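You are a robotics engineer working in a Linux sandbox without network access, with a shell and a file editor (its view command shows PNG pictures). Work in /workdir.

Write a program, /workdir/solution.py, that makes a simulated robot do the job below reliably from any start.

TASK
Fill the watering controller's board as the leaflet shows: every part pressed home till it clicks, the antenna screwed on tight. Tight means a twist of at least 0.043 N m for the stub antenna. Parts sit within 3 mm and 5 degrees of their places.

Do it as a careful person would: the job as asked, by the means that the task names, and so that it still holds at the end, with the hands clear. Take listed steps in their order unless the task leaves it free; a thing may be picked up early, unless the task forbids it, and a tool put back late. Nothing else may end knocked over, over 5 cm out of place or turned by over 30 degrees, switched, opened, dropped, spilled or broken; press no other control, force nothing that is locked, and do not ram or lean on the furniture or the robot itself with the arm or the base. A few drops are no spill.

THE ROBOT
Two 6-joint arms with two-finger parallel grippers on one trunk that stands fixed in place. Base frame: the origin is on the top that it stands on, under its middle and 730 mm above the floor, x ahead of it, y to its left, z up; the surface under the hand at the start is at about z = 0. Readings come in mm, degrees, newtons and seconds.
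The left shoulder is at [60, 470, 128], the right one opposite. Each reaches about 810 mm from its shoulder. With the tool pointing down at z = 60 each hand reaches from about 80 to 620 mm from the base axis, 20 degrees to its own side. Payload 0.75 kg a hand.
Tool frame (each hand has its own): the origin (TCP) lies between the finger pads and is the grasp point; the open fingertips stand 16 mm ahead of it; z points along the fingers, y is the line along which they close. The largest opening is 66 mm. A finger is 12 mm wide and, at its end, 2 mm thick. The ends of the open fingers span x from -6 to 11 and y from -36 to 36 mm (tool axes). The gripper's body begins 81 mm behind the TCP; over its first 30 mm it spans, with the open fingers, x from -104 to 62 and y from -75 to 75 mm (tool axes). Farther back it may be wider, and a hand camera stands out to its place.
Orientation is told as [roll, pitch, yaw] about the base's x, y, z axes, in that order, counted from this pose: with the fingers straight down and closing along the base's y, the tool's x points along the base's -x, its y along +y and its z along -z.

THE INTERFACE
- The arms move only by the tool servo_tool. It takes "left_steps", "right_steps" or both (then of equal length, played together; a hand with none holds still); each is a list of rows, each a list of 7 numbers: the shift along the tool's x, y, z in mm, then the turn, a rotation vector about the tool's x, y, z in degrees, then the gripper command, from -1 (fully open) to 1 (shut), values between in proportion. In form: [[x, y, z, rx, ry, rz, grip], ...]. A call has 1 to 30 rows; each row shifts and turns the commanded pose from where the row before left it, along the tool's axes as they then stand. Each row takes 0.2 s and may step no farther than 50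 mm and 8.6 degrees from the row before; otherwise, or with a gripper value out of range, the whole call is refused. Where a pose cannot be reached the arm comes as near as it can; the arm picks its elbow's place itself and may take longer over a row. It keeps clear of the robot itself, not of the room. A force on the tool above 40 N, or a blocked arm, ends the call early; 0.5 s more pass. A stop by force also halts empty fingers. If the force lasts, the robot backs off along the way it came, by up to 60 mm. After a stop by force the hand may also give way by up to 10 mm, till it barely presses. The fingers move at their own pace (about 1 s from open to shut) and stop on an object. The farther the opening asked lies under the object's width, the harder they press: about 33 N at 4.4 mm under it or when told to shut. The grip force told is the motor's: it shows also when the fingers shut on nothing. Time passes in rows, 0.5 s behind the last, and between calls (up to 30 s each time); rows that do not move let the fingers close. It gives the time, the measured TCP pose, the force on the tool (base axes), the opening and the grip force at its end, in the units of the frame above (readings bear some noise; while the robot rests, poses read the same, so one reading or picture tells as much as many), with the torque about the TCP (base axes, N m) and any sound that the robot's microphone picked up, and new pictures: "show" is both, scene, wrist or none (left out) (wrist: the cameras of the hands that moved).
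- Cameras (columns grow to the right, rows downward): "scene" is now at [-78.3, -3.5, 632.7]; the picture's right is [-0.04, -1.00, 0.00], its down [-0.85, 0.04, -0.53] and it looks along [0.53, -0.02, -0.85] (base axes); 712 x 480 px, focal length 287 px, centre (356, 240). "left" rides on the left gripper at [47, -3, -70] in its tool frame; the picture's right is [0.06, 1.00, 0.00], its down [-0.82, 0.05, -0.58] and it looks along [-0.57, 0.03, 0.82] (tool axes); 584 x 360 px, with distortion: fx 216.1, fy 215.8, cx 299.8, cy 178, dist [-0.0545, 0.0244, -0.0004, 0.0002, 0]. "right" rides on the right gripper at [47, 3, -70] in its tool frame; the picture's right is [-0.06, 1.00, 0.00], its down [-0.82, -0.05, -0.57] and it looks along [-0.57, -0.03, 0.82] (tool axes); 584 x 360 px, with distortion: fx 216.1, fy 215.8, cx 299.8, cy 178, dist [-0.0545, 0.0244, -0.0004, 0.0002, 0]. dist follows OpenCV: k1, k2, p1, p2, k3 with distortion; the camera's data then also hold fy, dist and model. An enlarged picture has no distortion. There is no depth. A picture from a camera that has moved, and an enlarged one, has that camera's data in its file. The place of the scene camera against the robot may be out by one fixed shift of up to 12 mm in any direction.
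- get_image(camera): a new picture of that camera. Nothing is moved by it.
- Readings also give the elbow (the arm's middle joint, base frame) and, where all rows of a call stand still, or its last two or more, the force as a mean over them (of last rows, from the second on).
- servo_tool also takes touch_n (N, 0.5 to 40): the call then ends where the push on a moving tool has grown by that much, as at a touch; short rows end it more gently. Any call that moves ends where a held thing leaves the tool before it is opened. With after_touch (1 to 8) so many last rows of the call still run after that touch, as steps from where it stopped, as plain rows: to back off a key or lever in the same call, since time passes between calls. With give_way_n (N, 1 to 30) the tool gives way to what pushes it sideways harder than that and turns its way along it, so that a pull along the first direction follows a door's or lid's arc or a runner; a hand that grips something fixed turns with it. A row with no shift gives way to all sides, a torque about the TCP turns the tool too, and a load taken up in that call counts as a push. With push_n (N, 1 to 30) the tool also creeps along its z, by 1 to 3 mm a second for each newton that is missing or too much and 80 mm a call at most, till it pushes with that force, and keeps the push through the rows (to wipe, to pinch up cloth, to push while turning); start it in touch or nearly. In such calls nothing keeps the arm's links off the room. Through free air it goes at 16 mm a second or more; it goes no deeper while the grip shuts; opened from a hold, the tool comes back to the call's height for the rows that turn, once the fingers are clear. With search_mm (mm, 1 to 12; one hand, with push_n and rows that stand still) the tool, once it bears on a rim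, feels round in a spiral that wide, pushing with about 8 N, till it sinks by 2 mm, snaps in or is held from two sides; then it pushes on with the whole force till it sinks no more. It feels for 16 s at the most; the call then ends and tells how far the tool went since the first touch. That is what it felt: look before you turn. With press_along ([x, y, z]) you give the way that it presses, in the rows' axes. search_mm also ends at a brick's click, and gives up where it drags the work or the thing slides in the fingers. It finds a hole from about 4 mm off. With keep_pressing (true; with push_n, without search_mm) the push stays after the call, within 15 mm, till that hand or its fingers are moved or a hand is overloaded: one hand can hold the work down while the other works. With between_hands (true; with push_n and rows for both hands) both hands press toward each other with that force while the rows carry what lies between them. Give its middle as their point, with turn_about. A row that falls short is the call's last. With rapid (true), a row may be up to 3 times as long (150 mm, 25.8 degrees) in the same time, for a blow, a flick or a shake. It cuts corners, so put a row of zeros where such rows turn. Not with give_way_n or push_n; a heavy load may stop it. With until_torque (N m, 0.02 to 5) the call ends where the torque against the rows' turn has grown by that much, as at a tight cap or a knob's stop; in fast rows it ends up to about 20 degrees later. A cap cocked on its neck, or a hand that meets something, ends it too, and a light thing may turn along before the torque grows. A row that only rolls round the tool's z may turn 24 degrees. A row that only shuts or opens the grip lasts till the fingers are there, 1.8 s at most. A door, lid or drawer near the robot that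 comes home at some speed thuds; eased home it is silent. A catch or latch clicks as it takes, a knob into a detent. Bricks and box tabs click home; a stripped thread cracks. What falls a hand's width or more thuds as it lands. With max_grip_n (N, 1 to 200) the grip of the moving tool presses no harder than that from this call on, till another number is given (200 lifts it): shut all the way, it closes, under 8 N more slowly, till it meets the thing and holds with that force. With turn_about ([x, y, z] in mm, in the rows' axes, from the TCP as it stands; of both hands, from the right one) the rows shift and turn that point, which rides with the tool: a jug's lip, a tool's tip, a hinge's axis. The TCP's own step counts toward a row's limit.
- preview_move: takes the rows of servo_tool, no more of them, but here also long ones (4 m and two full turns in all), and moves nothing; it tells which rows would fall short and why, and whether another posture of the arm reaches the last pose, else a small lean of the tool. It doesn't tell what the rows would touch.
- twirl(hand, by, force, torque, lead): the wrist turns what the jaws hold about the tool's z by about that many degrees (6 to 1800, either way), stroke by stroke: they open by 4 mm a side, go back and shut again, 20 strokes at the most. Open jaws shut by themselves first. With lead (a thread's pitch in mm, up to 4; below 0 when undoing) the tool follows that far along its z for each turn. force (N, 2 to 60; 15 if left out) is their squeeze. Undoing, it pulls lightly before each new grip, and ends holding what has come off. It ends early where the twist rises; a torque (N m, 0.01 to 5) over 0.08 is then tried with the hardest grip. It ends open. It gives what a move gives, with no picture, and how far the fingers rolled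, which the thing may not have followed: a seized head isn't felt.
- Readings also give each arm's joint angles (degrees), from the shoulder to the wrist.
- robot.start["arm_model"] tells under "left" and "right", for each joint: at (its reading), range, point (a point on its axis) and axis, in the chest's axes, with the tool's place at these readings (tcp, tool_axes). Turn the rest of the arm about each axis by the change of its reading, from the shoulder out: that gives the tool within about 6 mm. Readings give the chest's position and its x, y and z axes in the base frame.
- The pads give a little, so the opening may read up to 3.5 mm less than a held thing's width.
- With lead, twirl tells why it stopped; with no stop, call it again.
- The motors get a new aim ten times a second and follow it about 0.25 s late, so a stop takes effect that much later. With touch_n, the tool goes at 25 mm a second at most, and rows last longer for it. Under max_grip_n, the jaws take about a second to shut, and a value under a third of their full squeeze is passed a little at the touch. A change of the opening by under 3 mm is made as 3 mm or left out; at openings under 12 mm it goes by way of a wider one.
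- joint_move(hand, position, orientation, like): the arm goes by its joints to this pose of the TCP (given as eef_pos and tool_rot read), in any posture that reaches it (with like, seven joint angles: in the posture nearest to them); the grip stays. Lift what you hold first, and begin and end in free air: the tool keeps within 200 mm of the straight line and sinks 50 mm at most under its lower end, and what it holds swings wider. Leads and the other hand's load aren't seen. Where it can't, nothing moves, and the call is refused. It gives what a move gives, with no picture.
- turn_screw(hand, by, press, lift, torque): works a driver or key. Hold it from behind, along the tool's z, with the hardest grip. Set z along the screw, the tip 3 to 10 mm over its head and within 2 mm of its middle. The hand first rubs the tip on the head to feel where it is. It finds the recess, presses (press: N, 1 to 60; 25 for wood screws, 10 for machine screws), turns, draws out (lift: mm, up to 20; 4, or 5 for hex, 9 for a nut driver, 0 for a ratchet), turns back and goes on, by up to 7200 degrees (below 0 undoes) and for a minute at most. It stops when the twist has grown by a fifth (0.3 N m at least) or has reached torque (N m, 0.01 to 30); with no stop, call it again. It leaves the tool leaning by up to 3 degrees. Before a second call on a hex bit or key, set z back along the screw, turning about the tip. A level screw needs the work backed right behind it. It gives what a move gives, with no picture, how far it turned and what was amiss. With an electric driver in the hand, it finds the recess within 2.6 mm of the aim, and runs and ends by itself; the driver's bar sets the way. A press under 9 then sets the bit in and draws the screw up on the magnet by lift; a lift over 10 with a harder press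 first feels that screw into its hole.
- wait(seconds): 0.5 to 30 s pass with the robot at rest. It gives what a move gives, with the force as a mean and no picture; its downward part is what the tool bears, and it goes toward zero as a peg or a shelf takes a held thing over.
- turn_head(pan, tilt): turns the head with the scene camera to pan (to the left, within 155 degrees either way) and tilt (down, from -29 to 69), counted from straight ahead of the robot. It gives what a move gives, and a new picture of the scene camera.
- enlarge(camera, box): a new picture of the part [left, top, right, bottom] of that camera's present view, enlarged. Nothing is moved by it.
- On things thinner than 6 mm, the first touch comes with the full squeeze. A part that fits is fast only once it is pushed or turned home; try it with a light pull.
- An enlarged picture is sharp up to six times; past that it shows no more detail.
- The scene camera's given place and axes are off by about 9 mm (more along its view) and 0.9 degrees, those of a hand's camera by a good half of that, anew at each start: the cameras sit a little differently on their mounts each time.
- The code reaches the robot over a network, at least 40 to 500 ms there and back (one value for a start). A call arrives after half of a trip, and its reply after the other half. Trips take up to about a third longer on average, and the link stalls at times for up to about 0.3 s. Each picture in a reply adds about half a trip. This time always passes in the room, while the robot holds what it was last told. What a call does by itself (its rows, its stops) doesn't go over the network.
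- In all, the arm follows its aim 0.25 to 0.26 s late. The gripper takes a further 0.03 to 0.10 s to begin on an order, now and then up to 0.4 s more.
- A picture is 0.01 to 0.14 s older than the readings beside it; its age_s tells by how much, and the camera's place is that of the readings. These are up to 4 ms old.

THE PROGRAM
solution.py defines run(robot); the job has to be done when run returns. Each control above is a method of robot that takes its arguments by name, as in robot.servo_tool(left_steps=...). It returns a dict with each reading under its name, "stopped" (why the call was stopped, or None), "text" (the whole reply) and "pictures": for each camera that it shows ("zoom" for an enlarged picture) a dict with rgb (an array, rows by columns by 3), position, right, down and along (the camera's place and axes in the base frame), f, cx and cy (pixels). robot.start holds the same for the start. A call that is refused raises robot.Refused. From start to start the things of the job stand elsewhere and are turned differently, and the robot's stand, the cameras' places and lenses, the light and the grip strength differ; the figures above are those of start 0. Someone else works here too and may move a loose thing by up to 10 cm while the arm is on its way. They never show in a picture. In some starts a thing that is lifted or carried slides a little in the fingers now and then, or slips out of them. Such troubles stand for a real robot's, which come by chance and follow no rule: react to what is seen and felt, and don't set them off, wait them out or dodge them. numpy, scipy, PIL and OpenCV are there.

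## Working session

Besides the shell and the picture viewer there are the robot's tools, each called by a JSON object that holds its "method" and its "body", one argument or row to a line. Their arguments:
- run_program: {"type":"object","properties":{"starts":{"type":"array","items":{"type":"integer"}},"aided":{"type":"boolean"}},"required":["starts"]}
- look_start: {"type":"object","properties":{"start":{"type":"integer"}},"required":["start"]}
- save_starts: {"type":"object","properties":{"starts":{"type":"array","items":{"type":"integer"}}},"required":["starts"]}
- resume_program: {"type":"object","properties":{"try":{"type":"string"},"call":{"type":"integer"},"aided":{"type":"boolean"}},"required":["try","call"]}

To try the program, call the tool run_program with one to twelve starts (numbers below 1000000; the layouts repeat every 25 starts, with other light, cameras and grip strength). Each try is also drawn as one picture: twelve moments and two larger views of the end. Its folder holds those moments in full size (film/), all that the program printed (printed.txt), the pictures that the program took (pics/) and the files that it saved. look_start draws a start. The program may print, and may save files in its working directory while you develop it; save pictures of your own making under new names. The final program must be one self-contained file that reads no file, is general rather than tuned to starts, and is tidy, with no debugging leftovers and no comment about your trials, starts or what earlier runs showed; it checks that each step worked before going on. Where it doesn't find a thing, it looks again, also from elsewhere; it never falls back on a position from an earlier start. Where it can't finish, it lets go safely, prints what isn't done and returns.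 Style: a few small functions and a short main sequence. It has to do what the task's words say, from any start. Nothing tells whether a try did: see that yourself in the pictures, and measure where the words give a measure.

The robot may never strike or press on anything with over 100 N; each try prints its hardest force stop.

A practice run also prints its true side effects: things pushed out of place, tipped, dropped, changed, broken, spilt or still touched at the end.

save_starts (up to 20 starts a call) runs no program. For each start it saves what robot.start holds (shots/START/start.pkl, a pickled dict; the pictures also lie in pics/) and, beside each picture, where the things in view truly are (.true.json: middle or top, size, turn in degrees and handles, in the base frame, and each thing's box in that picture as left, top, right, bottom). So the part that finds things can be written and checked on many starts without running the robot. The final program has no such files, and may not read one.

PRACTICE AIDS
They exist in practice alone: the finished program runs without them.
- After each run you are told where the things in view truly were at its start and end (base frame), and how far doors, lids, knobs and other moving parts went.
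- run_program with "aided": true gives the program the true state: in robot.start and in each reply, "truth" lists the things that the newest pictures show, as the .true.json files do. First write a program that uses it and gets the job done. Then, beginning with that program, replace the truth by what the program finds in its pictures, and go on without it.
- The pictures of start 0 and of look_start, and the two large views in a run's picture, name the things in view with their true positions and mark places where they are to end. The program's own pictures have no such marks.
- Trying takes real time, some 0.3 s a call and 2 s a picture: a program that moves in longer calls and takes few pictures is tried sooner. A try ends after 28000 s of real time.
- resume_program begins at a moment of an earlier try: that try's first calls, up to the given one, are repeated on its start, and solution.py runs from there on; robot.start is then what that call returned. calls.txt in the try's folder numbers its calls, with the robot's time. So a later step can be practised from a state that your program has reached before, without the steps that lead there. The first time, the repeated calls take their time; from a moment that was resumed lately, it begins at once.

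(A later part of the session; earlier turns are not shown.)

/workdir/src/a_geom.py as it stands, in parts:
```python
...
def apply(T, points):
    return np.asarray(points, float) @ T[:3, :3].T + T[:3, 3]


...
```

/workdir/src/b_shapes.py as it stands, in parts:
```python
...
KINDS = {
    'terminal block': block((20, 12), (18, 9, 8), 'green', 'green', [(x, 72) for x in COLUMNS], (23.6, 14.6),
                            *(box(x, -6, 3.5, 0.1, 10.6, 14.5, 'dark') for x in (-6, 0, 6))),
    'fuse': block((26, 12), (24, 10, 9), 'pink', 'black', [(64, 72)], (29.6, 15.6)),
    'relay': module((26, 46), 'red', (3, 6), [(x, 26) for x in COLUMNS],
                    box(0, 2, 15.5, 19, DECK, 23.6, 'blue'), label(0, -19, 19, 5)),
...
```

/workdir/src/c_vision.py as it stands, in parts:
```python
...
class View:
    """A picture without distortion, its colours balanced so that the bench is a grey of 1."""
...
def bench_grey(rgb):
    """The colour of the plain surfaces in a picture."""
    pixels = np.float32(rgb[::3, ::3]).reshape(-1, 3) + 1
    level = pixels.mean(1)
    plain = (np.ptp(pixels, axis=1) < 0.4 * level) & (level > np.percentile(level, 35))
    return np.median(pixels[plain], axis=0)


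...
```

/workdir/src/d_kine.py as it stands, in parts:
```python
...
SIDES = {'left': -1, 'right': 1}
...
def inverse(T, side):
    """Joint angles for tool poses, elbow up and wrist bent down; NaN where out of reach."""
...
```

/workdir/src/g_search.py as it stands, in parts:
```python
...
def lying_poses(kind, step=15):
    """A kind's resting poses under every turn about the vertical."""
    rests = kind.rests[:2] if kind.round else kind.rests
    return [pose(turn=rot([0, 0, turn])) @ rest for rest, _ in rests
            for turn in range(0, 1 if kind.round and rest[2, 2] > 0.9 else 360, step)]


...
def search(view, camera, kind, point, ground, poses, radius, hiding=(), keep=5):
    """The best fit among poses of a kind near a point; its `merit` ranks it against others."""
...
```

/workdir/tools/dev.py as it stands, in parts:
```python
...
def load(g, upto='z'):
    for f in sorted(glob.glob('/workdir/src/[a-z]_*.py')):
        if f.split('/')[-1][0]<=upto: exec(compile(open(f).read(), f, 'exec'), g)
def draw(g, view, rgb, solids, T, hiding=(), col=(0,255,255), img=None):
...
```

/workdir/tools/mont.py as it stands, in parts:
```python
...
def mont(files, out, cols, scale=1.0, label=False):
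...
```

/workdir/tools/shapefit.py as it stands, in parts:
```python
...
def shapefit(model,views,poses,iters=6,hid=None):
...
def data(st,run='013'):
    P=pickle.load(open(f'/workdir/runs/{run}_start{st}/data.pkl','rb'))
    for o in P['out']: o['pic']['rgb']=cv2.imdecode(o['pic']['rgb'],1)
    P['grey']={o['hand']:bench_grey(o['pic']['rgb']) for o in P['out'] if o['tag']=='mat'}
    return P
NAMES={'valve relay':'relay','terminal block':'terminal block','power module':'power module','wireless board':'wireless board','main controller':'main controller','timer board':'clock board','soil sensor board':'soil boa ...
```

```bash
cd /workdir && cat src/e_robot.py src/f_calibrate.py src/g_search.py
```

```text
# ---------------------------------------------------------------- the robot

class Trouble(Exception):
    """A step did not go as planned."""


class Rig:
    """The link to the robot, with its newest readings."""

    def __init__(self, robot):
        self.robot, self.readings = robot, dict(robot.start)
        self.lenses = dict(robot.start['pictures'])
        self.greys = {camera: bench_grey(picture['rgb']) for camera, picture in self.lenses.items()}

    def call(self, name, **arguments):
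        try:
            reply = getattr(self.robot, name)(**arguments)
        except self.robot.Refused as refusal:
            raise Trouble(f'{name} was refused: {refusal}')
        self.readings.update(reply)
        return reply

    def zoom(self, camera, point, focal):
        """An enlarged view around a point in the camera's frame, with about that focal length."""
        lens = self.lenses[camera]
        size = np.array(lens['rgb'].shape[1::-1])
        half = size / 2 * min(lens['f'] / focal, 1)
        middle = np.clip([lens['cx'], lens['cy']] + lens['f'] * point[:2] / point[2], half, size - half)
        reply = self.call('enlarge', camera=camera, box=[*map(float, np.r_[middle - half, middle + half])])
        return View(reply['pictures']['zoom'], self.greys[camera])


class Arm:
    """One arm. Poses are true ones in the world; joint angles are as the motors read them."""

    def __init__(self, rig, hand):
        self.rig, self.hand, self.side = rig, hand, SIDES[hand]
        self.base, self.zero = np.eye(4), np.zeros(6)
        self.mount = inv(self.read_pose) @ camera_pose(rig.lenses[hand])
        self.aim, self.trail, self.grip = None, np.zeros(6), -1.0

    def reading(self, name):
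        return self.rig.readings[f'{self.hand}_{name}']

    @property
    def read_pose(self):
        turn = Rotation.from_euler('xyz', self.reading('tool_rot'), degrees=True).as_matrix()
        return pose(self.reading('eef_pos'), turn @ DOWN)

    @property
    def q(self):
        q, coarse = inverse(self.read_pose, self.side), np.delete(self.reading('joint angles'), 2)
        return q if (abs(q - coarse) < 2).all() else coarse

    @property
    def tool(self):
        return self.tool_at(self.q)

    @property
    def camera(self):
        return self.tool @ self.mount

    def tool_at(self, q):
        return self.base @ forward(q + self.zero, self.side)

    def joints(self, T):
        return inverse(inv(self.base) @ T, self.side) - self.zero

    def reaches(self, T):
        """Whether the poses lie well inside the joints' ranges and off the stretched postures."""
        q = self.joints(T)
        return ((q > [-30, -60, 20, -120, 15, -171]) & (q < [150, 66, 165, 120, 122, 171])).all(-1)

    def look(self, point, focal):
        return self.rig.zoom(self.hand, apply(inv(self.camera), point), focal)

    def own_fingers(self):
        """The fingers in the camera's frame."""
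        gap = self.reading('finger_gap')
        return moved(fingers(gap + 0.0) + finger_roots(gap), inv(self.mount))

    def jump(self, q):
        """Go by the joints, through free air."""
        sag, band = slack(q, self.side)
        self.trail = np.clip((q - self.q) / band / 2, -1, 1)
        aim = q - sag + band * self.trail
        T = forward(aim, self.side)
        angles = Rotation.from_matrix(T[:3, :3] @ DOWN).as_euler('xyz', degrees=True)
        self.aim = None
        reply = self.rig.call('joint_move', hand=self.hand, position=T[:3, 3].tolist(),
                              orientation=angles.tolist(), like=np.insert(aim, 2, 0).tolist())
        if reply['stopped']:
            raise Trouble(reply['stopped'])
        self.aim = aim

    def servo(self, steps, **options):
        """Play steps of the tool (shift and turn) with the present grip; tells why it stopped."""
        rows = [[*map(float, step), self.grip] for step in steps]
        return self.rig.call('servo_tool', **{f'{self.hand}_steps': rows}, **options)

    def follow(self, path, **options):
        """Lead the joints along a path, aiming off by what they will sag and trail."""
        q = self.q
        sag, band = slack(q, self.side)
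        surplus = 0 if self.aim is None else self.aim - (q - sag + band * self.trail)
        aim, known, steps = q - sag + band * self.trail + surplus, self.aim is not None, []
        for target in path:
            sag, band = slack(target, self.side)
            way = np.clip((target - q) / 0.12, -1, 1) ** 3
            self.trail = self.trail * (1 - abs(way)) + way
            surplus = surplus * np.exp(-(np.abs(target - q).max() / 3) ** 2)
            q, last, aim = target, aim, target - sag + band * self.trail + surplus
            steps += steps_between(forward(last, self.side), forward(aim, self.side))
        self.aim = None
        for first in range(0, len(steps), 30):
            reply = self.servo(steps[first:first + 30], **options)
            if reply['stopped']:
                raise Trouble(reply['stopped'])
        self.aim = aim if known else None

    def line(self, start, end, pace):
        """Joint angles along the straight way between two poses, `pace` mm apart."""
        length, angle = apart(start, end)
        count = int(max(length / pace, angle / 6)) + 1
        path = self.joints(np.array([nudged(start, offset(end, start) * k / count) for k in range(1, count + 1)]))
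        if np.isnan(path).any():
            raise Trouble('the way leads out of reach')
        return list(path)

    def glide(self, T, pace=20, **options):
        self.follow(self.line(self.tool, T, pace), **options)

    def raised(self, q, level, load):
        """The posture lifted till the hand and its load are all above a level."""
        T = self.tool_at(q)
        rise = level - apply(T, np.vstack([HAND_CORNERS, load]))[:, 2].min()
        if rise <= 0:
            return q
        straight = self.joints(shifted(T, rise * UP))
        if straight[2] > 15 and abs(straight - q).max() < 40:
            return straight
        return q - np.eye(6)[1] * np.degrees(rise / norm(T[:2, 3] - shoulder(self.side)[:2]))

    def route(self, start, end, level, load):
        """Joint angles from one posture up, across above a level, and down to another."""
        def leg(a, b, pace):
            count = int(max(apart(self.tool_at(a), self.tool_at(b)) / (pace, 7.5))) + 1
            return list(np.linspace(a, b, max(count, int(abs(b - a).max() / 7.5) + 1) + 1)[1:])

        high = self.raised(start, level, load), self.raised(end, level, load)
        across = [self.raised(q, level, load) for q in leg(*high, 38)]
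        return leg(start, high[0], 30) + across + leg(high[1], end, 25)

    def miss(self, T):
        """How far the fingertips are from where this pose has them."""
        return apply(self.tool, TIP) - apply(T, TIP)

    def settle(self, T, within, tries=4):
        for _ in range(tries):
            if norm(self.miss(T)) < within:
                break
            self.glide(T)

    def set_gap(self, gap):
        self.grip = float(np.clip(1 - gap / 33, -1, 1))
        return self.servo([np.zeros(6)])


def steps_between(A, B):
    """Equal steps from one pose to another, each short enough for one row."""
    length, angle = apart(A, B)
    count = int(max(length / 48, angle / 8.4)) + 1
    poses = [nudged(A, offset(B, A) * k / count) for k in range(count + 1)]
    return [offset(inv(a) @ b, np.eye(4)) for a, b in zip(poses, poses[1:])]


# ---------------------------------------------------------------- calibration

BOARD_BULK = [s for s in BOARD if s.colour not in ('line', 'any')]
# Views of the board for one arm: place aimed at on its own side, distance, turn and lean of the hand.
SIGHTS = [((-40, 0), 210, 0, (0, 0)), ((-60, 20), 110, 0, (0, 10)), ((-80, -30), 100, -80, (-25, 0)),
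          ((-20, 30), 100, 10, (20, -25)), ((-90, 40), 100, 80, (25, 15)), ((-60, -40), 100, 170, (0, -20)),
          ((-90, 0), 90, 120, (-10, 30))]


def parking(arm):
    return inverse(pose((250, -520 * arm.side, 330), DOWN), arm.side)


def on_level(camera, rays, height):
    """Where rays of a camera meet a level plane."""
    rays = rays @ camera[:3, :3].T
    return camera[:3, 3] + rays * (height - camera[2, 3]) / np.minimum(rays[..., 2:], -0.05)


def level(T):
    """The board's pose with the tilt and the height that it must have."""
    return pose((*T[:2, 3], BOARD_TOP), turn_onto(T[:3, 2], UP) @ T[:3, :3])


def board_guesses(view):
    """Poses of the board that suit the largest green patch in the picture."""
    green = cv2.morphologyEx(np.uint8(likeness(view.tones, 'board') > 0.5), cv2.MORPH_OPEN, np.ones((3, 3)))
    green = cv2.morphologyEx(green, cv2.MORPH_CLOSE, np.ones((5, 5)))
    for outline in cv2.findContours(green, cv2.RETR_EXTERNAL, cv2.CHAIN_APPROX_SIMPLE)[0]:
        ground = on_level(view.read, view.rays(outline[:, 0]), BOARD_TOP)
        middle, size, angle = cv2.minAreaRect(np.float32(ground[:, :2]))
        if 200 < max(size) < 350 and 130 < min(size) < 260:
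            angle += 90 * (size[1] > size[0])
            yield from (pose((*middle, BOARD_TOP), rot([0, 0, angle + half])) for half in (0, 180))


def search_board(view, guess, hiding, radius):
    """Fit the board where the guess may be out by `radius` mm and some degrees."""
    ray = view.rays(view.size / 2)
    centre = ray * (guess[:3, 3] @ guess[:3, 2]) / (ray @ guess[:3, 2])
    span = 0.5 * centre[2] * view.size[1] / view.f + 30
    patch = Patch(view, centre, span + radius, span / 60)
    patch.hide(hiding)
    near = [s for s in BOARD_BULK if norm(apply(guess, s.middle) - centre) + s.radius < span * 1.3 or span > 130]
    tries = [patch.best_place(near, pose(turn=rot(ray * turn)) @ guess) for turn in (-6, -3, 0, 3, 6)]
    return fit(view, BOARD, max(tries, key=lambda t: t[0])[1], 20, doubt(20, 20), hiding)


def see_fingers(arm):
    """The fit of the open fingers in the hand's own picture, if it is a good one."""
    view = arm.look(apply(arm.tool, (0, 0, 5)), 420)
    found = fit(view, fingers(arm.reading('finger_gap')), inv(arm.mount), 40, doubt(5, 1))
    return [found] if found.score > 0.7 else []


def find_board(rig):
    """The board's pose and the scene camera's, with the board level at its known height."""
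    picture = rig.call('get_image', camera='scene')['pictures']['scene']
    whole = View(picture, rig.greys['scene'])
    guesses = [inv(whole.read) @ guess for guess in board_guesses(whole)]
    if not guesses:
        raise Trouble('the board is not in view')
    view = rig.zoom('scene', guesses[0][:3, 3], 1150)
    found = max((search_board(view, guess, [], 20) for guess in guesses), key=lambda f: f.score)
    if found.score < 0.45:
        raise Trouble('the board is not clear to see')
    print('board', round(found.score, 2))
    board = level(whole.read @ found.pose)
    return board, board @ inv(found.pose)


def calibrate(arm, board):
    """Learn the joints' zero errors and the camera's true place from views of board and fingers."""
    nominal, sights, tips = arm.mount, [], []

    def adopt(x):
        arm.base, arm.zero, arm.mount = pose(x[:3]), x[3:9], nominal @ nudged(np.eye(4), x[9:])

    def whitened(T, found, floor):
        spread = found.spread + np.diag(np.repeat(np.square(floor), 3))
        return np.linalg.solve(np.linalg.cholesky(spread), offset(T, found.pose))

    def misses(x):
        adopt(x)
        return np.concatenate(
            [x / [15, 15, 3, 1, 0.4, 0.4, 2, 2, 2, 4, 4, 4, 0.7, 0.7, 0.7]]
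            + [whitened(inv(arm.tool_at(q) @ arm.mount) @ board, found, (0.4, 0.12)) for q, found in sights]
            + [whitened(inv(arm.mount), found, (0.1, 0.1)) for found in tips])

    x = np.zeros(15)
    for (u, v), distance, turn, lean in SIGHTS:
        target = apply(board, (-arm.side * u, v, 0))
        R = rot([-arm.side * lean[0], lean[1], 0]) @ rot([0, 0, -arm.side * turn]) @ DOWN
        T = pose(target - R[:, 2] * distance, R)
        if not arm.reaches(T):
            continue
        arm.jump(arm.joints(T))
        if not tips:
            tips = see_fingers(arm)
            x = least_squares(misses, x).x
            adopt(x)
        view = arm.look(target, 260 if distance > 150 else 380)
        found = search_board(view, inv(arm.camera) @ board, arm.own_fingers(), 50 if len(sights) < 3 else 20)
        if found.score > 0.55:
            sights.append((arm.q, found))
        x = least_squares(misses, x, loss='soft_l1').x
        adopt(x)
        print(round(found.score, 2), end=' ')
    return x


# ---------------------------------------------------------------- finding the parts

def find_mat(view, camera, board):
    """The mat's pose, sought all round the board."""
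    guess = inv(camera) @ pose((*board[:2, 3], MAT_TOP), board[:3, :3])
    guess = Patch(view, guess[:3, 3], 620, 4).best_place(MAT, guess)[1]
    guess = inv(camera) @ pose(on_level(camera, unit(guess[:3, 3]), MAT_TOP), board[:3, :3])
    found = fit(view, MAT, guess, 16, doubt(30, 3, camera[2, :3], 0.5, 0.1))
    print('mat', round(found.score, 2), end=' ')
    return camera @ found.pose


def ground_under(mat, point):
    u, v, _ = apply(inv(mat), point)
    return MAT_TOP if abs(u) < 400 and abs(v) < 160 else 0.0


def lying_poses(kind, step=15):
    """A kind's resting poses under every turn about the vertical."""
    rests = kind.rests[:2] if kind.round else kind.rests
    return [pose(turn=rot([0, 0, turn])) @ rest for rest, _ in rests
            for turn in range(0, 1 if kind.round and rest[2, 2] > 0.9 else 360, step)]


def any_poses(kind, step=20):
    """A kind's poses under every turn, each just touching the ground."""
    count = np.arange(int(41000 / step ** 2)) + 0.5
    z, around = 1 - 2 * count / len(count), 2.39996 * count
    ups = np.c_[np.sqrt(1 - z * z) * np.cos(around), np.sqrt(1 - z * z) * np.sin(around), z]
    turns = [rot([0, 0, turn]) @ turn_onto(up, UP) for up in ups for turn in range(0, 360, step)]
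    return [pose(-(kind.corners @ R[2]).min() * UP, R) for R in turns]


def search(view, camera, kind, point, ground, poses, radius, hiding=(), keep=5):
    """The best fit among poses of a kind near a point; its `merit` ranks it against others."""
    sight = unit(apply(inv(camera), point))
    patch = Patch(view, apply(inv(camera), point), kind.radius + radius, 1.2)
    patch.hide(hiding)
    tries = []
    for T in poses:
        middle = apply(T, kind.middle)
        T = shifted(T, on_level(camera, sight, ground + middle[2]) - middle)
        tries.append(patch.best_place(kind.solids, inv(camera) @ T))
    chosen, fits = [], []
    for _, T in sorted(tries, key=lambda t: -t[0]):
        if len(chosen) < keep and all(apart(T, other)[1] > 25 for other in chosen):
            chosen.append(T)
    reach = int(4 * view.f / apply(inv(camera), point)[2]) + 2
    for T in chosen:
        for tilt in (1.5, 15):
            found = fit(view, kind.solids, T, reach, doubt(10, 15, camera[2, :3], 4, tilt), hiding, 0.3 * reach + 1)
            found.merit = found.score * patch.best_place(kind.solids, found.pose)[0] * (1 if tilt < 5 else 0.95)
            fits.append(found)
    return max(fits, key=lambda f: f.merit)


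def spots(view, camera, mat, board):
    """Places on the work area where something stands out from the bench."""
    shrink = 8
    small = cv2.resize(view.rgb, None, fx=1 / shrink, fy=1 / shrink, interpolation=cv2.INTER_AREA)
    plain = cv2.medianBlur(np.uint8(np.clip(small * 120, 0, 255)), 19) / 120
    plain = tones(cv2.resize(plain, tuple(view.size)))
    contrast = norm((view.tones - plain) * [1, 1, 0.6], axis=2)
    contrast += np.hypot(*edge_directions(view.tones, 0.15)) * 0.5
    pixels = np.dstack(np.meshgrid(*map(np.arange, view.size)))
    points = on_level(camera, view.rays(pixels), MAT_TOP + 5)
    on_mat, on_board = apply(inv(mat), points), apply(inv(board), points)
    free = (on_mat[..., 1] < 165) & (on_mat[..., 1] > -300) & (abs(on_mat[..., 0]) < 480)
    free &= (abs(on_board[..., 0]) > 146) | (abs(on_board[..., 1] - 3) > 108)
    mass = cv2.GaussianBlur(np.minimum(contrast, 0.6) * np.float32(free), (0, 0), 9)
    peaks = (mass >= cv2.dilate(mass, np.ones((31, 31)))) & (mass > 0.13) & view.shows(pixels, 12)
    return [(points[v, u], pixels[v, u]) for v, u in np.argwhere(peaks)]
```

```bash
cd /workdir && cat exp/common.py exp/insert1.py exp/collect.py tools/dev.py tools/mont.py tools/shapefit.py tmp/t_spots.py tools/build.py
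```

```text
import pickle, time
np.set_printoptions(precision=2, suppress=True, linewidth=170)
NAMES={'valve relay':'relay','terminal block':'terminal block','power module':'power module','wireless board':'wireless board','main controller':'main controller','timer board':'clock board','soil sensor board':'soil board','display module':'display','alarm buzzer':'alarm'}
def setup(robot,hands):
    rig=Rig(robot); arms={h:Arm(rig,h) for h in SIDES}
    for a in arms.values(): a.jump(parking(a))
    truth=rig.call('turn_head',pan=0,tilt=58)['truth']
    board,scene=find_board(rig)
    tb=[t for t in truth if t['name']=='carrier board'][0]
    W=board@inv(pose([*tb['centre'][:2],24],rot([0,0,tb['yaw']])))
    parts=[]
    for t in truth:
        if t['name'] in NAMES:
            k=KINDS[NAMES[t['name']]]; R=rot([0,0,t['yaw']])
            parts.append((NAMES[t['name']],W@pose(np.array(t['centre'])-R@k.middle,R),t))
    for h in hands:
        calibrate(arms[h],board); arms[h].jump(parking(arms[h]))
    return rig,arms,board,parts
def txt(r): return ' | '.join(l for l in r['text'].split('\n') if not l.startswith(('left_','right_','left joints','right joints','chest','head','time','stops so','truth')))[:400]
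def run(robot):
    h='left' if robot.start['left_eef_pos'][0]>0 else 'right'
    rig,arms,board,parts=setup(robot,list(SIDES))
    print(parts[0][2])
    seats={n:list(k.seats) for n,k in KINDS.items()}; count=0
    for name,P,t in parts:
        if name=='terminal block' or t.get('tilt',0)>3 or (name=='relay' and len(seats[name])<3): continue
        want='left' if P[1,3]>board[1,3] else 'right'
        if want!=h: arms[h].jump(parking(arms[h])); h=want
        arm=arms[h]
        k=KINDS[name]
        if abs(t['centre'][2]-k.middle[2]-11)>1 and abs(t['centre'][2]-k.middle[2])>1: continue
        S=board@pose((*seats[name][0],0))
        opts=[]
        for turn in (0,90,180,270):
            R=rot([0,0,turn])@DOWN; G=pose(np.r_[k.handle.middle[:2],DECK+2]-R@TIP,R)
            if arm.reaches(shifted(P@G,[0,0,70])) and arm.reaches(P@G) and arm.reaches(shifted(S@G,[0,0,70])): opts.append((turn,G))
        if not opts: print('no grasp',name); continue
        turn,G=opts[count%len(opts)]; seats[name].pop(0); count+=1
        width=np.ptp(k.handle.corners@G[:3,1])
        print('==',name,turn,width)
        arm.set_gap(width+14)
        arm.jump(arm.joints(shifted(P@G,[0,0,90])))
        arm.glide(shifted(P@G,[0,0,40]))
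        v=arm.look(P[:3,3],560); guess=inv(arm.camera)@P
        pa=Patch(v,apply(guess,k.middle),50); pa.hide(arm.own_fingers())
        f=fit(v,k.solids,pa.best_place(k.solids,guess)[1],12,hiding=arm.own_fingers())
        print('part',round(f.score,2),offset(arm.camera@f.pose,P)); P=arm.camera@f.pose
        arm.glide(shifted(P@G,[0,0,14])); print('pre',arm.miss(shifted(P@G,[0,0,14])))
        arm.glide(P@G,5); print('at',arm.miss(P@G)); arm.settle(P@G,1); print('at',arm.miss(P@G))
        r=arm.set_gap(0); print('grip',arm.reading('finger_gap'),arm.reading('finger_force'),arm.miss(P@G))
        arm.glide(shifted(P@G,[0,0,90]))
        arm.jump(arm.joints(shifted(S@G,[0,0,90])))
        H=inv(G)
        for it,z in enumerate((22,12)):
            T=shifted(S@inv(H),[0,0,z]); arm.glide(T,15); print('over',arm.miss(T))
            v=arm.look(apply(arm.tool,[0,0,35]),420)
            f=fit(v,k.solids,inv(arm.mount)@H,14,(3,4),hiding=arm.own_fingers())
            print('held',round(f.score,2),offset(arm.mount@f.pose,H)); H=arm.mount@f.pose
            b=fit(v,BOARD,inv(arm.camera)@board,14,(3,1),hiding=arm.own_fingers()+moved(k.solids,f.pose))
            S2=arm.camera@b.pose@inv(board)@S; print('board',round(b.score,2),offset(S2,S),'part-seat',offset(inv(S2)@arm.tool@H,np.eye(4)))
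            S=S2
        T=shifted(S@inv(H),[0,0,10]); arm.glide(T); arm.settle(T,.7); print('aligned',offset(inv(S)@arm.tool@H,np.eye(4)))
        arm.glide(S@inv(H),3); print('down',offset(inv(S)@arm.tool@H,np.eye(4)),arm.reading('force'),txt(rig.readings))
        aim0=arm.aim.copy(); d=yielding(arm.q,arm.side,H[:3,3],-UP)
        for F in (4,8,12,16,20,24):
            aim=aim0+d*F
            r=arm.servo(steps_between(forward(arm.aim,arm.side),forward(aim,arm.side))+[np.zeros(6)]*2); arm.aim=aim
            print(F,offset(inv(S)@arm.tool@H,np.eye(4)),np.array(arm.reading('mean force')),txt(r))
            if r['stopped']: arm.aim=None; break
            if 'click' in r['text']: break
        if arm.aim is not None: arm.servo(steps_between(forward(arm.aim,arm.side),forward(aim0,arm.side))); arm.aim=aim0
        v=arm.look(apply(arm.tool,[0,0,35]),420)
        f=fit(v,k.solids,inv(arm.mount)@H,14,(3,4),hiding=arm.own_fingers())
        b=fit(v,BOARD,inv(arm.camera)@board,14,(3,1),hiding=arm.own_fingers()+moved(k.solids,f.pose))
        print('seen',round(f.score,2),round(b.score,2),offset(inv(b.pose@inv(board)@S)@f.pose,np.eye(4)),'slid',offset(arm.mount@f.pose,H))
        r=arm.set_gap(width+12); print('opened',offset(inv(S)@arm.tool@H,np.eye(4)),r['stopped'])
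        arm.glide(shifted(arm.tool,[0,0,90])); print('up',offset(inv(S)@arm.tool@H,np.eye(4)))
def run(robot):
    out=[]; zoom=Rig.zoom; st={}
    def spy(self,camera,point,focal):
        v=zoom(self,camera,point,focal); st['pic']=self.readings['pictures']['zoom']; st['truth']=self.readings.get('truth'); return v
    Rig.zoom=spy
    rig=Rig(robot); arms={h:Arm(rig,h) for h in SIDES}
    for a in arms.values(): a.jump(parking(a))
    r=rig.call('turn_head',pan=0,tilt=58); truth=list(r['truth']); whole=r['pictures']['scene']
    board,scene=find_board(rig)
    for x in (190,420):
        for y in (310,0,-310):
            rig.zoom('scene',apply(inv(scene),[x,y,15]),1100); out.append(dict(tag='tile',pic=st['pic'],cam=scene))
            truth+=[t for t in st['truth'] if not any(t['name']==u['name'] and t['centre']==u['centre'] for u in truth)]
    tb=[t for t in truth if t['name']=='carrier board'][0]
    W=board@inv(pose([*tb['centre'][:2],24],rot([0,0,tb['yaw']])))
    rng=np.random.default_rng(int(abs(robot.start['left_eef_pos'][0]*10)))
    for h,arm in arms.items():
        calibrate(arm,board)
        arm.jump(arm.joints(pose((300,-arm.side*280,150),DOWN))); v=arm.look(apply(arm.tool,[0,0,100]),216); out.append(dict(tag='mat',hand=h,pic=st['pic']))
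        todo=[(i,t) for i,t in enumerate(truth) if t['name'] not in('carrier board','antenna holder') and t['centre'][2]<50 and (t['centre'][1]>0)==(h=='left') and (t['name'] in NAMES or t['name'] in('plug-in fuse','encoder cap','stub antenna'))]
        for i,t in sorted(todo,key=lambda e:e[1]['centre'][1]):
            p=apply(W,t['centre']); n=0
            for k in range(200):
                lean=rng.normal(size=3)*[14,14,0]*(1+n)
                R=rot(lean)@rot([0,0,rng.uniform(-180,180)])@DOWN
                T=pose(p-R@[3,0,65+25*(t['name']=='stub antenna')],R)
                C=apply(T,HAND_CORNERS)
                near=norm(np.array([u['centre'][:2] for u in truth if u['name']=='stub antenna'] or [[999,999]])-p[:2])<110
                if norm(lean)>40 or not arm.reaches(T) or C[:,2].min()<48 or C[:,0].max()>board[0,3]+250 or norm(C[:,:2],axis=1).min()<70: continue
                if near and C[:,2].min()<88: T=shifted(T,[0,0,88-C[:,2].min()])
                if not arm.reaches(T) or (n and abs(arm.joints(T)-arm.q).max()>110): continue
                try: arm.follow(arm.route(arm.q,arm.joints(T),95,np.zeros((0,3))))
                except Trouble as e: print(e); arm.jump(parking(arm)); break
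                arm.look(p,560); out.append(dict(tag='part',hand=h,index=i,pic=st['pic'],cam=arm.camera,mount=arm.mount)); n+=1
                if n==2: break
        arm.follow(arm.route(arm.q,parking(arm),95,np.zeros((0,3))))
    for o in out: o['pic']=dict(o['pic'],rgb=cv2.imencode('.png',o['pic']['rgb'])[1])
    pickle.dump(dict(out=out,truth=truth,W=W,board=board,scene=scene,whole=whole,greys=rig.greys),open('data.pkl','wb'))
import sys, glob, pickle, json, time
import numpy as np, cv2
np.set_printoptions(precision=2, suppress=True, linewidth=170)
def load(g, upto='z'):
    for f in sorted(glob.glob('/workdir/src/[a-z]_*.py')):
        if f.split('/')[-1][0]<=upto: exec(compile(open(f).read(), f, 'exec'), g)
def draw(g, view, rgb, solids, T, hiding=(), col=(0,255,255), img=None):
    im=np.ascontiguousarray(rgb.copy()) if img is None else img
    e=g['find_edges'](view,solids,T,list(hiding),3,4)
    if e is not None:
        tr=g['match_edges'](view,e,T,.8)[1]
        for p,t in zip(e.pixels,tr):
            cv2.circle(im,(int(p[0]*16),int(p[1]*16)),12,col if t>.5 else (255,0,0),-1,cv2.LINE_AA,4)
    return im
import sys
from PIL import Image, ImageDraw
def mont(files, out, cols, scale=1.0, label=False):
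    ims=[Image.open(f).convert('RGB') if isinstance(f,str) else Image.fromarray(f) for f in files]
    ims=[i.resize((int(i.width*scale),int(i.height*scale)),Image.LANCZOS) for i in ims]
    w=max(i.width for i in ims);h=max(i.height for i in ims)
    rows=(len(ims)+cols-1)//cols
    M=Image.new('RGB',(w*cols,h*rows))
    for k,i in enumerate(ims):
        if label and isinstance(files[k],str): ImageDraw.Draw(i).text((2,2),files[k].split('/')[-1],fill=(255,255,0))
        M.paste(i,(k%cols*w,k//cols*h))
    M.save(out)
if __name__=='__main__':
    mont(sys.argv[4:],sys.argv[1],int(sys.argv[2]),float(sys.argv[3]),True)
def B(*p,c,r=0,free='xywdh',m=True): return dict(k='b',p=list(map(float,p)),c=c,r=r,free=free,m=m)
def Dc(*p,c,free='xywh',m=True): return dict(k='d',p=[p[0],p[1],p[2],0,p[3],p[4]],c=c,free=free,m=m)
def mk(d,p=None):
    p=p if p is not None else d['p']
    return box(*p,d['c'],d['r'],d['m']) if d['k']=='b' else disc(p[0],p[1],p[2],p[4],p[5],d['c'],d['m'])
def shapefit(model,views,poses,iters=6,hid=None):
    for it in range(iters):
        solids=[mk(d) for d in model]
        idx=[(k,'xywdlh'.index(ch)) for k,d in enumerate(model) for ch in d['free']]
        n=len(idx); H=np.eye(n)*.3; g=np.zeros(n); sc=[]
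        for i,v in enumerate(views):
            h=hid[i] if hid else []
            f=fit(v,solids,poses[i],reach=6,spacing=4,hiding=h); poses[i]=T=f.pose; sc.append(f.score)
            blur=max(4-it,1)
            e=find_edges(v,solids,T,h,max(8-it,3),4)
            if e is None or f.score<.2: continue
            miss,tr,J=match_edges(v,e,T,blur)
            w=tr*e.weight/(1+(miss/blur)**2)
            Jp=np.zeros((len(miss),n))
            for j,(k,a) in enumerate(idx):
                rows=e.source[:,0]==k
                if not rows.any(): continue
                p=list(model[k]['p']); p[a]+=.01
                s2=object.__new__(Solid); s2.ends=solids[k].ends; s2.corners=mk(model[k],p).corners
                d=(s2.along(e.source[rows,1].astype(int),e.source[rows,2])[0]-e.points[rows])/.01
                Jp[rows,j]=((d@T[:3,:3].T)*J[rows,:3]).sum(1)
            A=J.T@(J*w[:,None])+np.eye(6)*1e-3; C=J.T@(Jp*w[:,None])
            H+=Jp.T@(Jp*w[:,None])-C.T@inv(A)@C; g+=Jp.T@(w*miss)-C.T@inv(A)@(J.T@(w*miss))
        st=np.linalg.solve(H,g)
        for j,(k,a) in enumerate(idx): model[k]['p'][a]+=st[j]
    return np.array(sc),np.sqrt(np.diag(inv(H)))

def show(model,sd):
    for d in model: print('   ',d['k'],d['c'],np.array(d['p']),d['free'])
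def data(st,run='013'):
    P=pickle.load(open(f'/workdir/runs/{run}_start{st}/data.pkl','rb'))
    for o in P['out']: o['pic']['rgb']=cv2.imdecode(o['pic']['rgb'],1)
    P['grey']={o['hand']:bench_grey(o['pic']['rgb']) for o in P['out'] if o['tag']=='mat'}
    return P
NAMES={'valve relay':'relay','terminal block':'terminal block','power module':'power module','wireless board':'wireless board','main controller':'main controller','timer board':'clock board','soil sensor board':'soil board','display module':'display','alarm buzzer':'alarm'}
import sys; sys.path.insert(0,'tools')
from dev import *
from mont import mont
load(globals(),'g'); exec(open('tools/shapefit.py').read())
print({n:len(k.rests) for n,k in KINDS.items()})
ims=[]
for st in (0,4,5,12,13,17,18,23):
    P=data(st); g=P['greys']['scene']; t=time.time()
    mat=find_mat(View(P['whole'],g),P['scene'],P['board']); print(st,offset(inv(P['board'])@mat,np.eye(4)),round(time.time()-t,2),end=' ')
    S=[]
    for o in P['out'][:6]:
        v=View(o['pic'],g); sp=spots(v,P['scene'],mat,P['board']); S+=[p for p,_ in sp]; im=o['pic']['rgb'].copy()
        for p,px in sp: cv2.circle(im,tuple(map(int,px)),10,(255,255,0),2)
        if st==18: ims.append(im)
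    S=np.array(S); print(len(S),[round(norm(S[:,:2]-apply(P['W'],t['centre'])[:2],axis=1).min()) for t in P['truth'][1:]])
mont(ims[3:]+ims[:3],'tmp/a.png',3,.65)
import sys,glob
# build.py UPTO [extra files]: concatenate src modules up to a letter, plus extras, into solution.py
txt=''.join(open(f).read() for f in sorted(glob.glob('/workdir/src/[a-z]_*.py')) if f.split('/')[-1][0]<=sys.argv[1])
txt+=''.join('\n\n'+open(f).read() for f in sys.argv[2:])
open('/workdir/solution.py','w').write(txt); compile(txt,'s','exec'); print(txt.count('\n'),'lines')
```

View /workdir/start0/pics/000_scene.png

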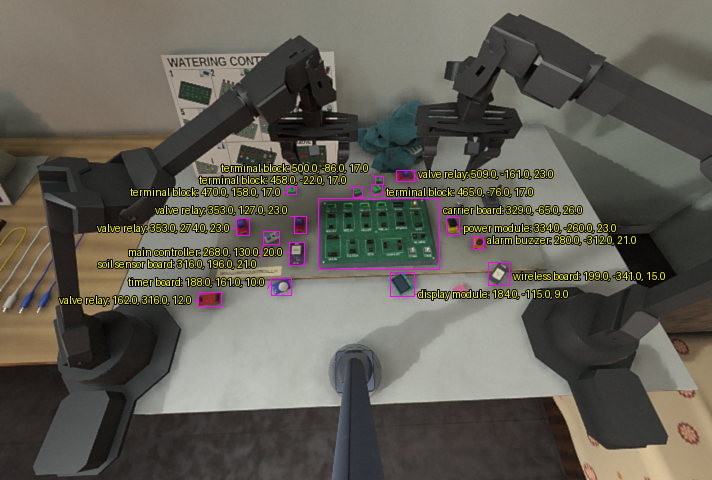

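```bash
cd /workdir && cat > tmp/t_close.py <<'E'
import sys; sys.path.insert(0,'tools')
from dev import *
from mont import mont
load(globals(),'g'); exec(open('tools/shapefit.py').read())
P=data(18); print(P['truth'][3]); print([ (t['name']) for t in P['truth']])
want=sys.argv[1].split(',')
ims=[]
for st in (0,4,12,13,17,18,23):
    P=data(st)
    for o in P['out']:
        if o['tag']=='part' and P['truth'][o['index']]['name'] in want:
            ims.append(o['pic']['rgb'][20:340,130:450])
print(len(ims))
mont(ims[:15],'tmp/a.png',5,.9)
E
python tmp/t_close.py "wireless board"
```

```text
{'name': 'valve relay', 'centre': [214.0, 351.0, 23.0], 'size': [26.0, 46.0, 24.0], 'yaw': 124.0, 'tilt': 0, 'foot_top_z': [11.0, 35.0]}
['carrier board', 'valve relay', 'terminal block', 'valve relay', 'terminal block', 'valve relay', 'terminal block', 'valve relay', 'terminal block', 'power module', 'wireless board', 'main controller', 'timer board', 'soil sensor board', 'display module', 'alarm buzzer']
14
```

View /workdir/tmp/a.png

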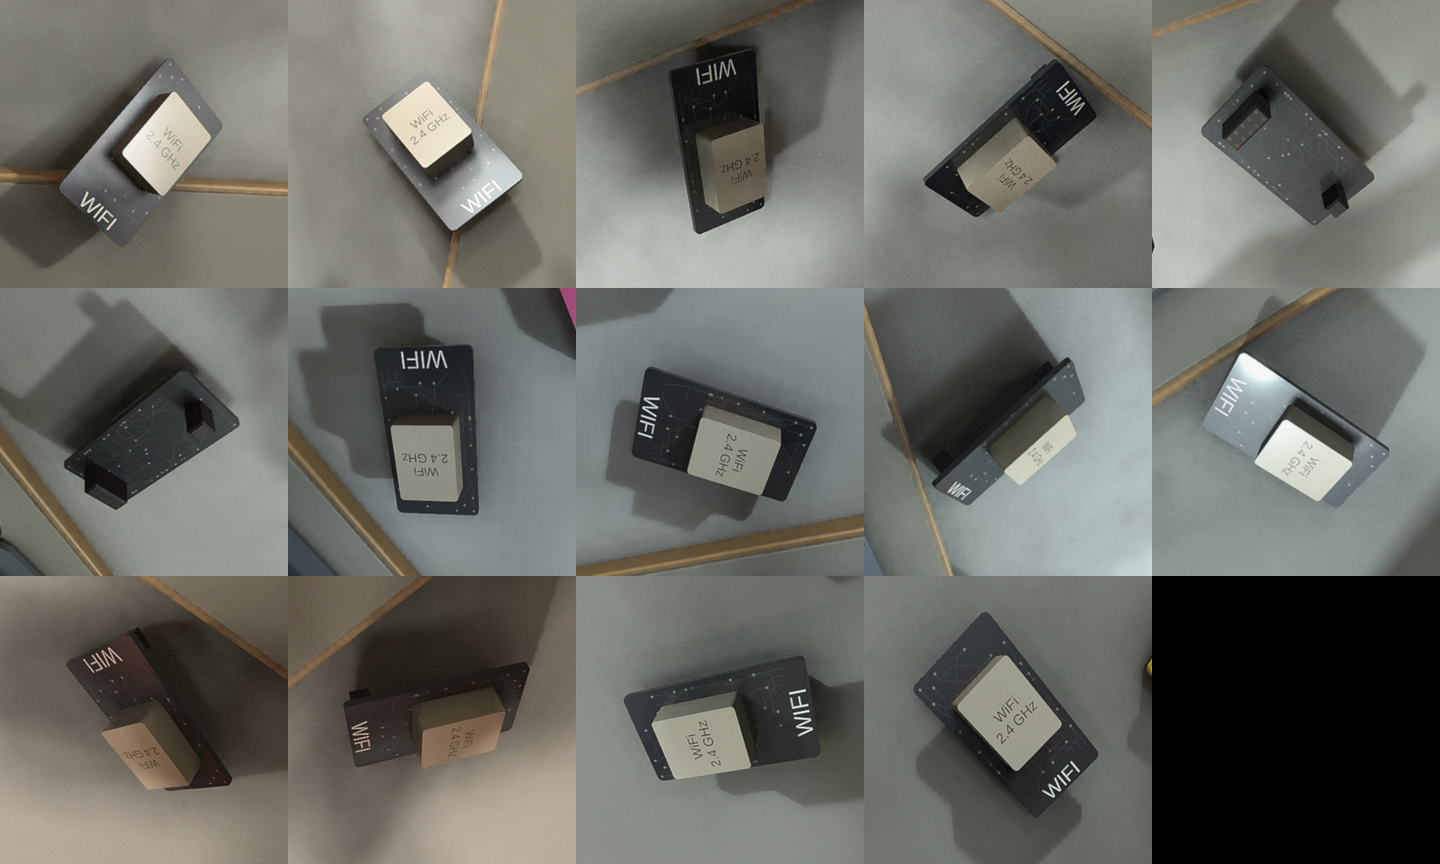

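```bash
cd /workdir && sed -i 's/f=fit(v,solids,poses\[i\],reach=6,spacing=4,hiding=h)/f=fit(v,solids,poses[i],6,doubt(5,5),h,4)/' tools/shapefit.py && cat > tmp/t_search.py <<'E'
import sys; sys.path.insert(0,'tools')
from dev import *
from mont import mont
load(globals(),'g'); exec(open('tools/shapefit.py').read())
res={}
for st in map(int,sys.argv[1].split(',')):
    P=data(st)
    for n,o in enumerate(P['out']):
        if o['tag']!='part': continue
        t=P['truth'][o['index']]; name=NAMES.get(t['name'])
        if not name: continue
        k=KINDS[name]; v=View(o['pic'],bench_grey(o['pic']['rgb'])); p=apply(P['W'],t['centre']); t0=time.time()
        ground=11 if t['foot_top_z'][0]>8 else 0
        f=search(v,o['cam'],k,p,ground,lying_poses(k),20)
        T=o['cam']@f.pose; tilt=np.degrees(np.arccos(T[2,2])); Tw=inv(P['W'])@T
        yaw=np.degrees(np.arctan2(Tw[1,0],Tw[0,0])); dy=(yaw-t['yaw']+180)%360-180
        d=apply(T,k.middle)-p
        res[st,n]=(name,f.pose,f.score,f.merit,d,dy,tilt,t['tilt'])
        if norm(d)>4 or abs(tilt-t['tilt'])>5 or (t['tilt']<20 and abs(dy)>5) or f.score<.6: print(st,n,name,round(f.score,2),round(f.merit),d,round(dy),round(tilt),t['tilt'],round(time.time()-t0,1))
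pickle.dump(res,open('tmp/res%s.pkl'%sys.argv[2],'wb')); print(len(res))
E
export OMP_NUM_THREADS=1 OPENBLAS_NUM_THREADS=1; time (python tmp/t_search.py 0,4,12,13 a > tmp/o1 2>&1 & python tmp/t_search.py 17,18,23 b > tmp/o2 2>&1; wait); cat tmp/o1 tmp/o2
```

```text
0 22 wireless board 0.34 238 [ 2.38  6.83 -4.13] 2 30 17 0.6
0 23 wireless board 0.35 216 [-4.85  4.   -4.87] -1 11 17 0.6
0 24 alarm 0.49 204 [1.1  0.22 1.25] 0 0 0 0.4
0 28 relay 0.23 123 [-2.23  0.99 -1.81] -176 10 0 0.7
0 30 display 0.48 540 [ 0.87 -0.46  1.15] -2 1 7 0.4
0 31 display 0.58 725 [-1.47 -0.07 -2.51] 0 12 7 0.5
0 34 terminal block 0.57 267 [1.41 0.27 2.15] -180 90 90 0.2
0 36 terminal block 0.91 901 [ 6.28  7.17 11.89] -180 93 90 0.2
4 28 wireless board 0.49 404 [ 1.33  0.68 -6.68] -180 170 38 0.6
4 29 wireless board 0.55 492 [-0.61  0.03  1.03] 5 39 38 0.6
12 20 relay 0.54 403 [1.04 0.04 1.13] 0 0 0 0.8
12 27 display 0.26 161 [ 14.97 -12.58   5.71] -73 72 0 0.5
13 17 soil board 0.37 68 [-22.66  -6.61   3.83] 0 161 0 0.4
13 18 soil board 0.18 10 [-21.47  11.14 -14.43] -34 158 0 0.4
13 23 display 0.21 106 [ 19.17 -19.12   2.31] -51 77 0 0.5
13 35 wireless board 0.49 580 [0.19 0.41 2.7 ] -2 9 0 0.7
13 36 terminal block 0.88 638 [-0.09  1.39 -0.08] -180 84 90 0.2
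120
17 11 relay 0.0 0 [-1.68 19.88  4.51] 179 7 0 1.0
17 14 clock board 0.9 63 [12.04 -7.92  5.04] 179 71 0 0.5
17 15 relay 0.17 -16 [28.1  -4.14  1.85] 104 104 0 0.7
17 16 relay 0.34 39 [-0.05  0.96  0.82] 1 0 0 0.6
17 19 relay 0.76 881 [-3.27  2.48 -6.6 ] 0 17 18 0.6
17 20 relay 0.82 1048 [-2.11  2.73 -5.93] 0 17 18 0.6
17 25 display 0.72 1314 [0.06 0.46 0.64] 0 6 0 0.5
17 27 power module 0.56 513 [ 0.09 -0.18  0.9 ] 0 1 0 0.5
17 31 wireless board 0.46 338 [-1.05  1.31  2.56] -3 34 38 0.6
18 23 relay 0.53 538 [  5.52  -0.82 -10.09] -179 17 30 0.6
18 24 relay 0.48 523 [-4.6   1.36 -7.03] 171 22 30 0.6
18 26 wireless board 0.43 337 [14.81 -7.88 -4.29] 28 172 38 0.7
18 27 wireless board 0.45 384 [14.6  -3.66 -7.19] 27 173 38 0.6
18 30 terminal block 0.82 469 [-0.13  2.43  1.25] 179 97 90 0.2
18 35 display 0.53 841 [ 0.72 -1.69 -1.09] 0 3 8 0.5
23 11 relay 0.82 1360 [ 1.41 -2.63  2.99] -1 0 0 0.8
23 19 relay 0.53 593 [ 5.54 -0.78 -0.09] -177 7 18 0.6
23 20 relay 0.52 590 [ 4.71  2.41 -1.38] 6 12 18 0.5
23 21 soil board 0.72 365 [4.66 1.24 0.31] 2 124 124 0.4
23 22 soil board 0.73 346 [4.81 0.84 0.28] 2 124 124 0.4
23 26 wireless board 0.51 568 [0.46 0.01 0.75] 0 1 0 0.7
23 27 wireless board 0.69 1043 [ 0.42  0.36 -2.1 ] 0 10 0 0.7
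23 35 display 0.42 258 [ 0.51 -0.13  0.77] 0 0 0 0.5
90
real	0m57.512s
user	1m40.538s
sys	0m0.128s
```

```bash
cd /workdir && cat > tmp/show.py <<'E'
import sys; sys.path.insert(0,'tools')
from dev import *
from mont import mont
load(globals(),'g'); exec(open('tools/shapefit.py').read())
res={**pickle.load(open('tmp/resa.pkl','rb')),**pickle.load(open('tmp/resb.pkl','rb'))}
ims=[]; Ps={}
for a in sys.argv[1:]:
    st,n=map(int,a.split(':')); P=Ps.setdefault(st,None) or data(st); Ps[st]=P
    o=P['out'][n]; v=View(o['pic'],bench_grey(o['pic']['rgb'])); r=res[st,n]
    im=draw(globals(),v,o['pic']['rgb'],KINDS[r[0]].solids,r[1])[20:340,130:450].copy()
    cv2.putText(im,a,(3,15),0,.6,(255,255,0),2); ims.append(im)
mont(ims,'tmp/a.png',5,.9)
E
python tmp/show.py 0:24 0:28 0:30 0:36 12:20 12:27 13:23 17:11 17:14 17:15 17:16 17:19 18:23 23:19 23:35
```

```text
(no output)
```

View /workdir/tmp/a.png

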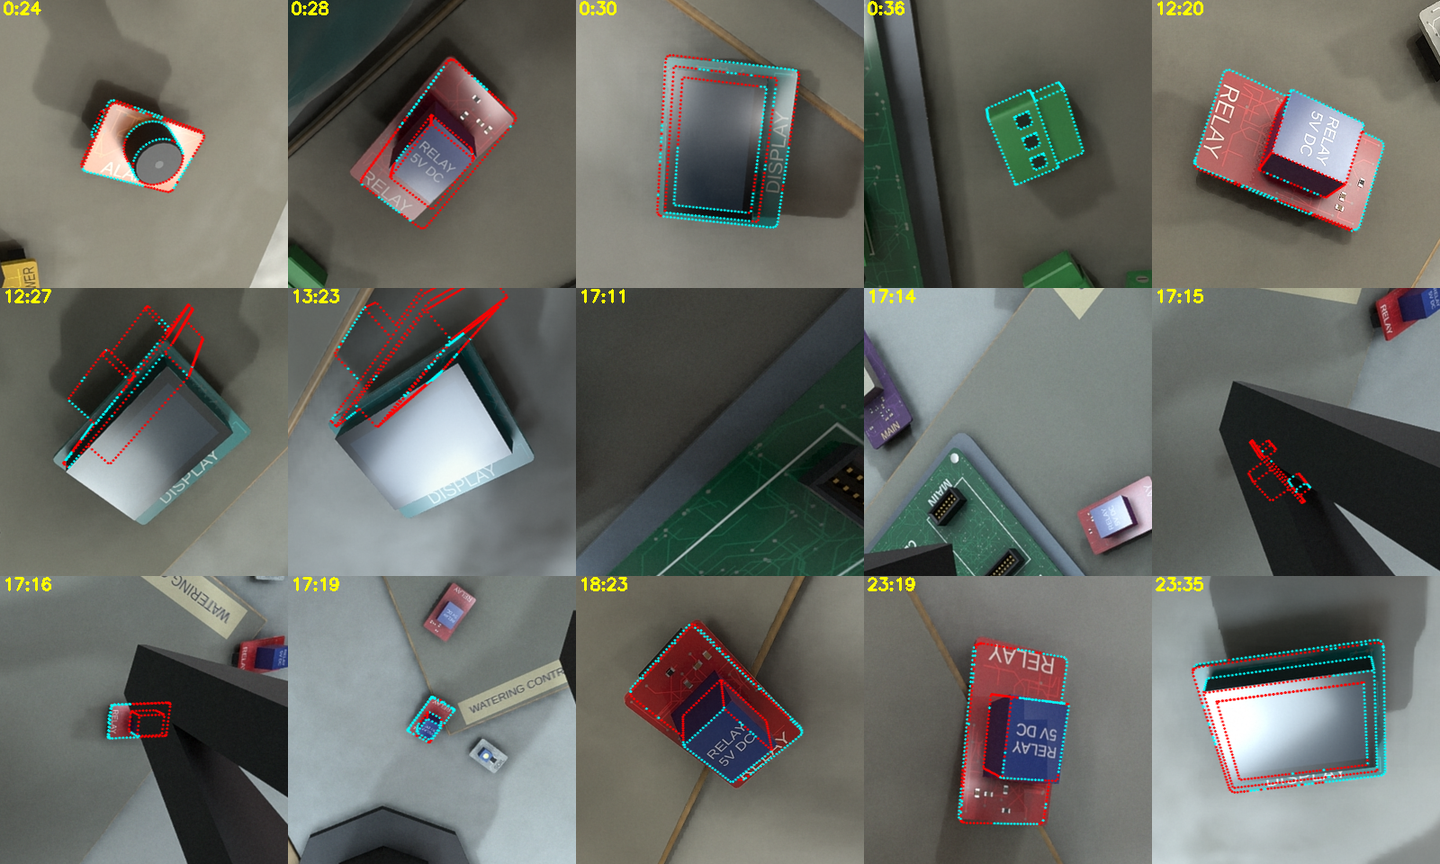

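```bash
cd /workdir && ls runs/013_start17; cat runs/013_start17/printed.txt | head -20; sed -n 40,75p runs/013_start17/calls.txt | cut -c1-260
```

```text
calls.txt
data.pkl
film
film.png
pics
printed.txt
solution.py
board 0.8
0.79 0.85 0.78 0.69 0.81 0.73 0.83 0.78 0.75 40 50.5 s enlarge
41 53.1 s servo_tool
42 54.3 s servo_tool
43 54.5 s enlarge
44 56.0 s servo_tool
45 56.1 s enlarge
46 57.3 s servo_tool
47 57.4 s enlarge
48 58.9 s servo_tool
49 60.6 s servo_tool
50 60.7 s enlarge
51 64.7 s servo_tool
52 65.7 s servo_tool
53 65.8 s enlarge
54 68.0 s servo_tool
55 68.8 s servo_tool
56 69.0 s enlarge
57 70.1 s servo_tool
58 70.9 s servo_tool
59 73.1 s joint_move
60 73.2 s enlarge
61 73.5 s enlarge
62 74.8 s joint_move
63 75.0 s enlarge
64 77.3 s joint_move
65 77.5 s enlarge
66 80.4 s joint_move
67 80.5 s enlarge
68 84.1 s joint_move
69 84.2 s enlarge
70 88.6 s joint_move
71 88.8 s enlarge
72 91.3 s joint_move
73 91.4 s enlarge
74 96.5 s servo_tool
75 96.7 s enlarge
```

```bash
cd /workdir && cat > tmp/t1.py <<'E'
import sys; sys.path.insert(0,'tools')
from dev import *
load(globals(),'g'); exec(open('tools/shapefit.py').read())
P=data(17)
for n,o in enumerate(P['out'][:24]):
    if o['tag']=='part':
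        t=P['truth'][o['index']]; T=o['cam']@inv(o['mount'])
        print(n,o['hand'],t['name'],t['centre'],T[:3,3],inverse(T,SIDES[o['hand']]))
E
python tmp/t1.py
```

```text
7 left main controller [166.0, 45.0, 9.0] [153.69  31.04  74.87] [ 78.56  23.76  86.51  -1.45  72.14 -51.57]
8 left main controller [166.0, 45.0, 9.0] [169.33  23.25  73.52] [ 73.64  32.31  73.44   6.04  85.99 -21.71]
9 left valve relay [332.0, 118.0, 23.0] [334.35  79.42 125.43] [  56.03   54.58   26.59   -3.39  128.35 -123.85]
10 left valve relay [332.0, 118.0, 23.0] [333.21  78.12 145.67] [  56.46   52.64   25.67   -4.14  128.77 -121.28]
11 left valve relay [414.0, 133.0, 23.0] [307.8  103.12 112.04] [ 57.69  38.46  58.27  -4.06 109.73 -96.58]
12 left valve relay [414.0, 133.0, 23.0] [373.41  72.17 134.19] [49.72   nan   nan   nan   nan   nan]
13 left timer board [180.0, 170.0, 9.0] [377.76  76.52 125.35] [49.23   nan   nan   nan   nan   nan]
14 left timer board [180.0, 170.0, 9.0] [383.72 133.79 221.53] [ 40.46  41.17  31.2   16.38 125.73   0.88]
15 left valve relay [322.0, 292.0, 23.0] [296.97 104.96 249.02] [ 51.68  24.42  53.16  12.71 113.19  61.45]
16 left valve relay [322.0, 292.0, 23.0] [341.83 103.71 288.08] [ 46.41  36.35  24.6   17.5  126.28  85.48]
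17 left soil sensor board [173.0, 306.0, 10.0] [342.42 102.84 288.  ] [ 46.38  37.31  22.84  17.85 127.13  86.24]
18 left soil sensor board [173.0, 306.0, 10.0] [347.51 115.24 246.27] [ 43.19  26.69  50.8   19.27 110.15  84.61]
19 left valve relay [232.0, 346.0, 18.0] [349.68 337.04 396.55] [ 24.37 -11.44  70.82   0.47 102.77 177.92]
20 left valve relay [232.0, 346.0, 18.0] [306.38 323.85 457.32] [ 26.28  -7.29  51.51   7.25 119.52 141.69]
22 right terminal block [517.0, -280.0, 17.0] [ 491.17 -293.06   79.96] [ 24.16  17.23  96.97  -5.44  52.57 162.14]
23 right terminal block [517.0, -280.0, 17.0] [ 492.91 -306.49   77.31] [ 16.36  15.76 100.75  13.52  48.44 155.47]
```

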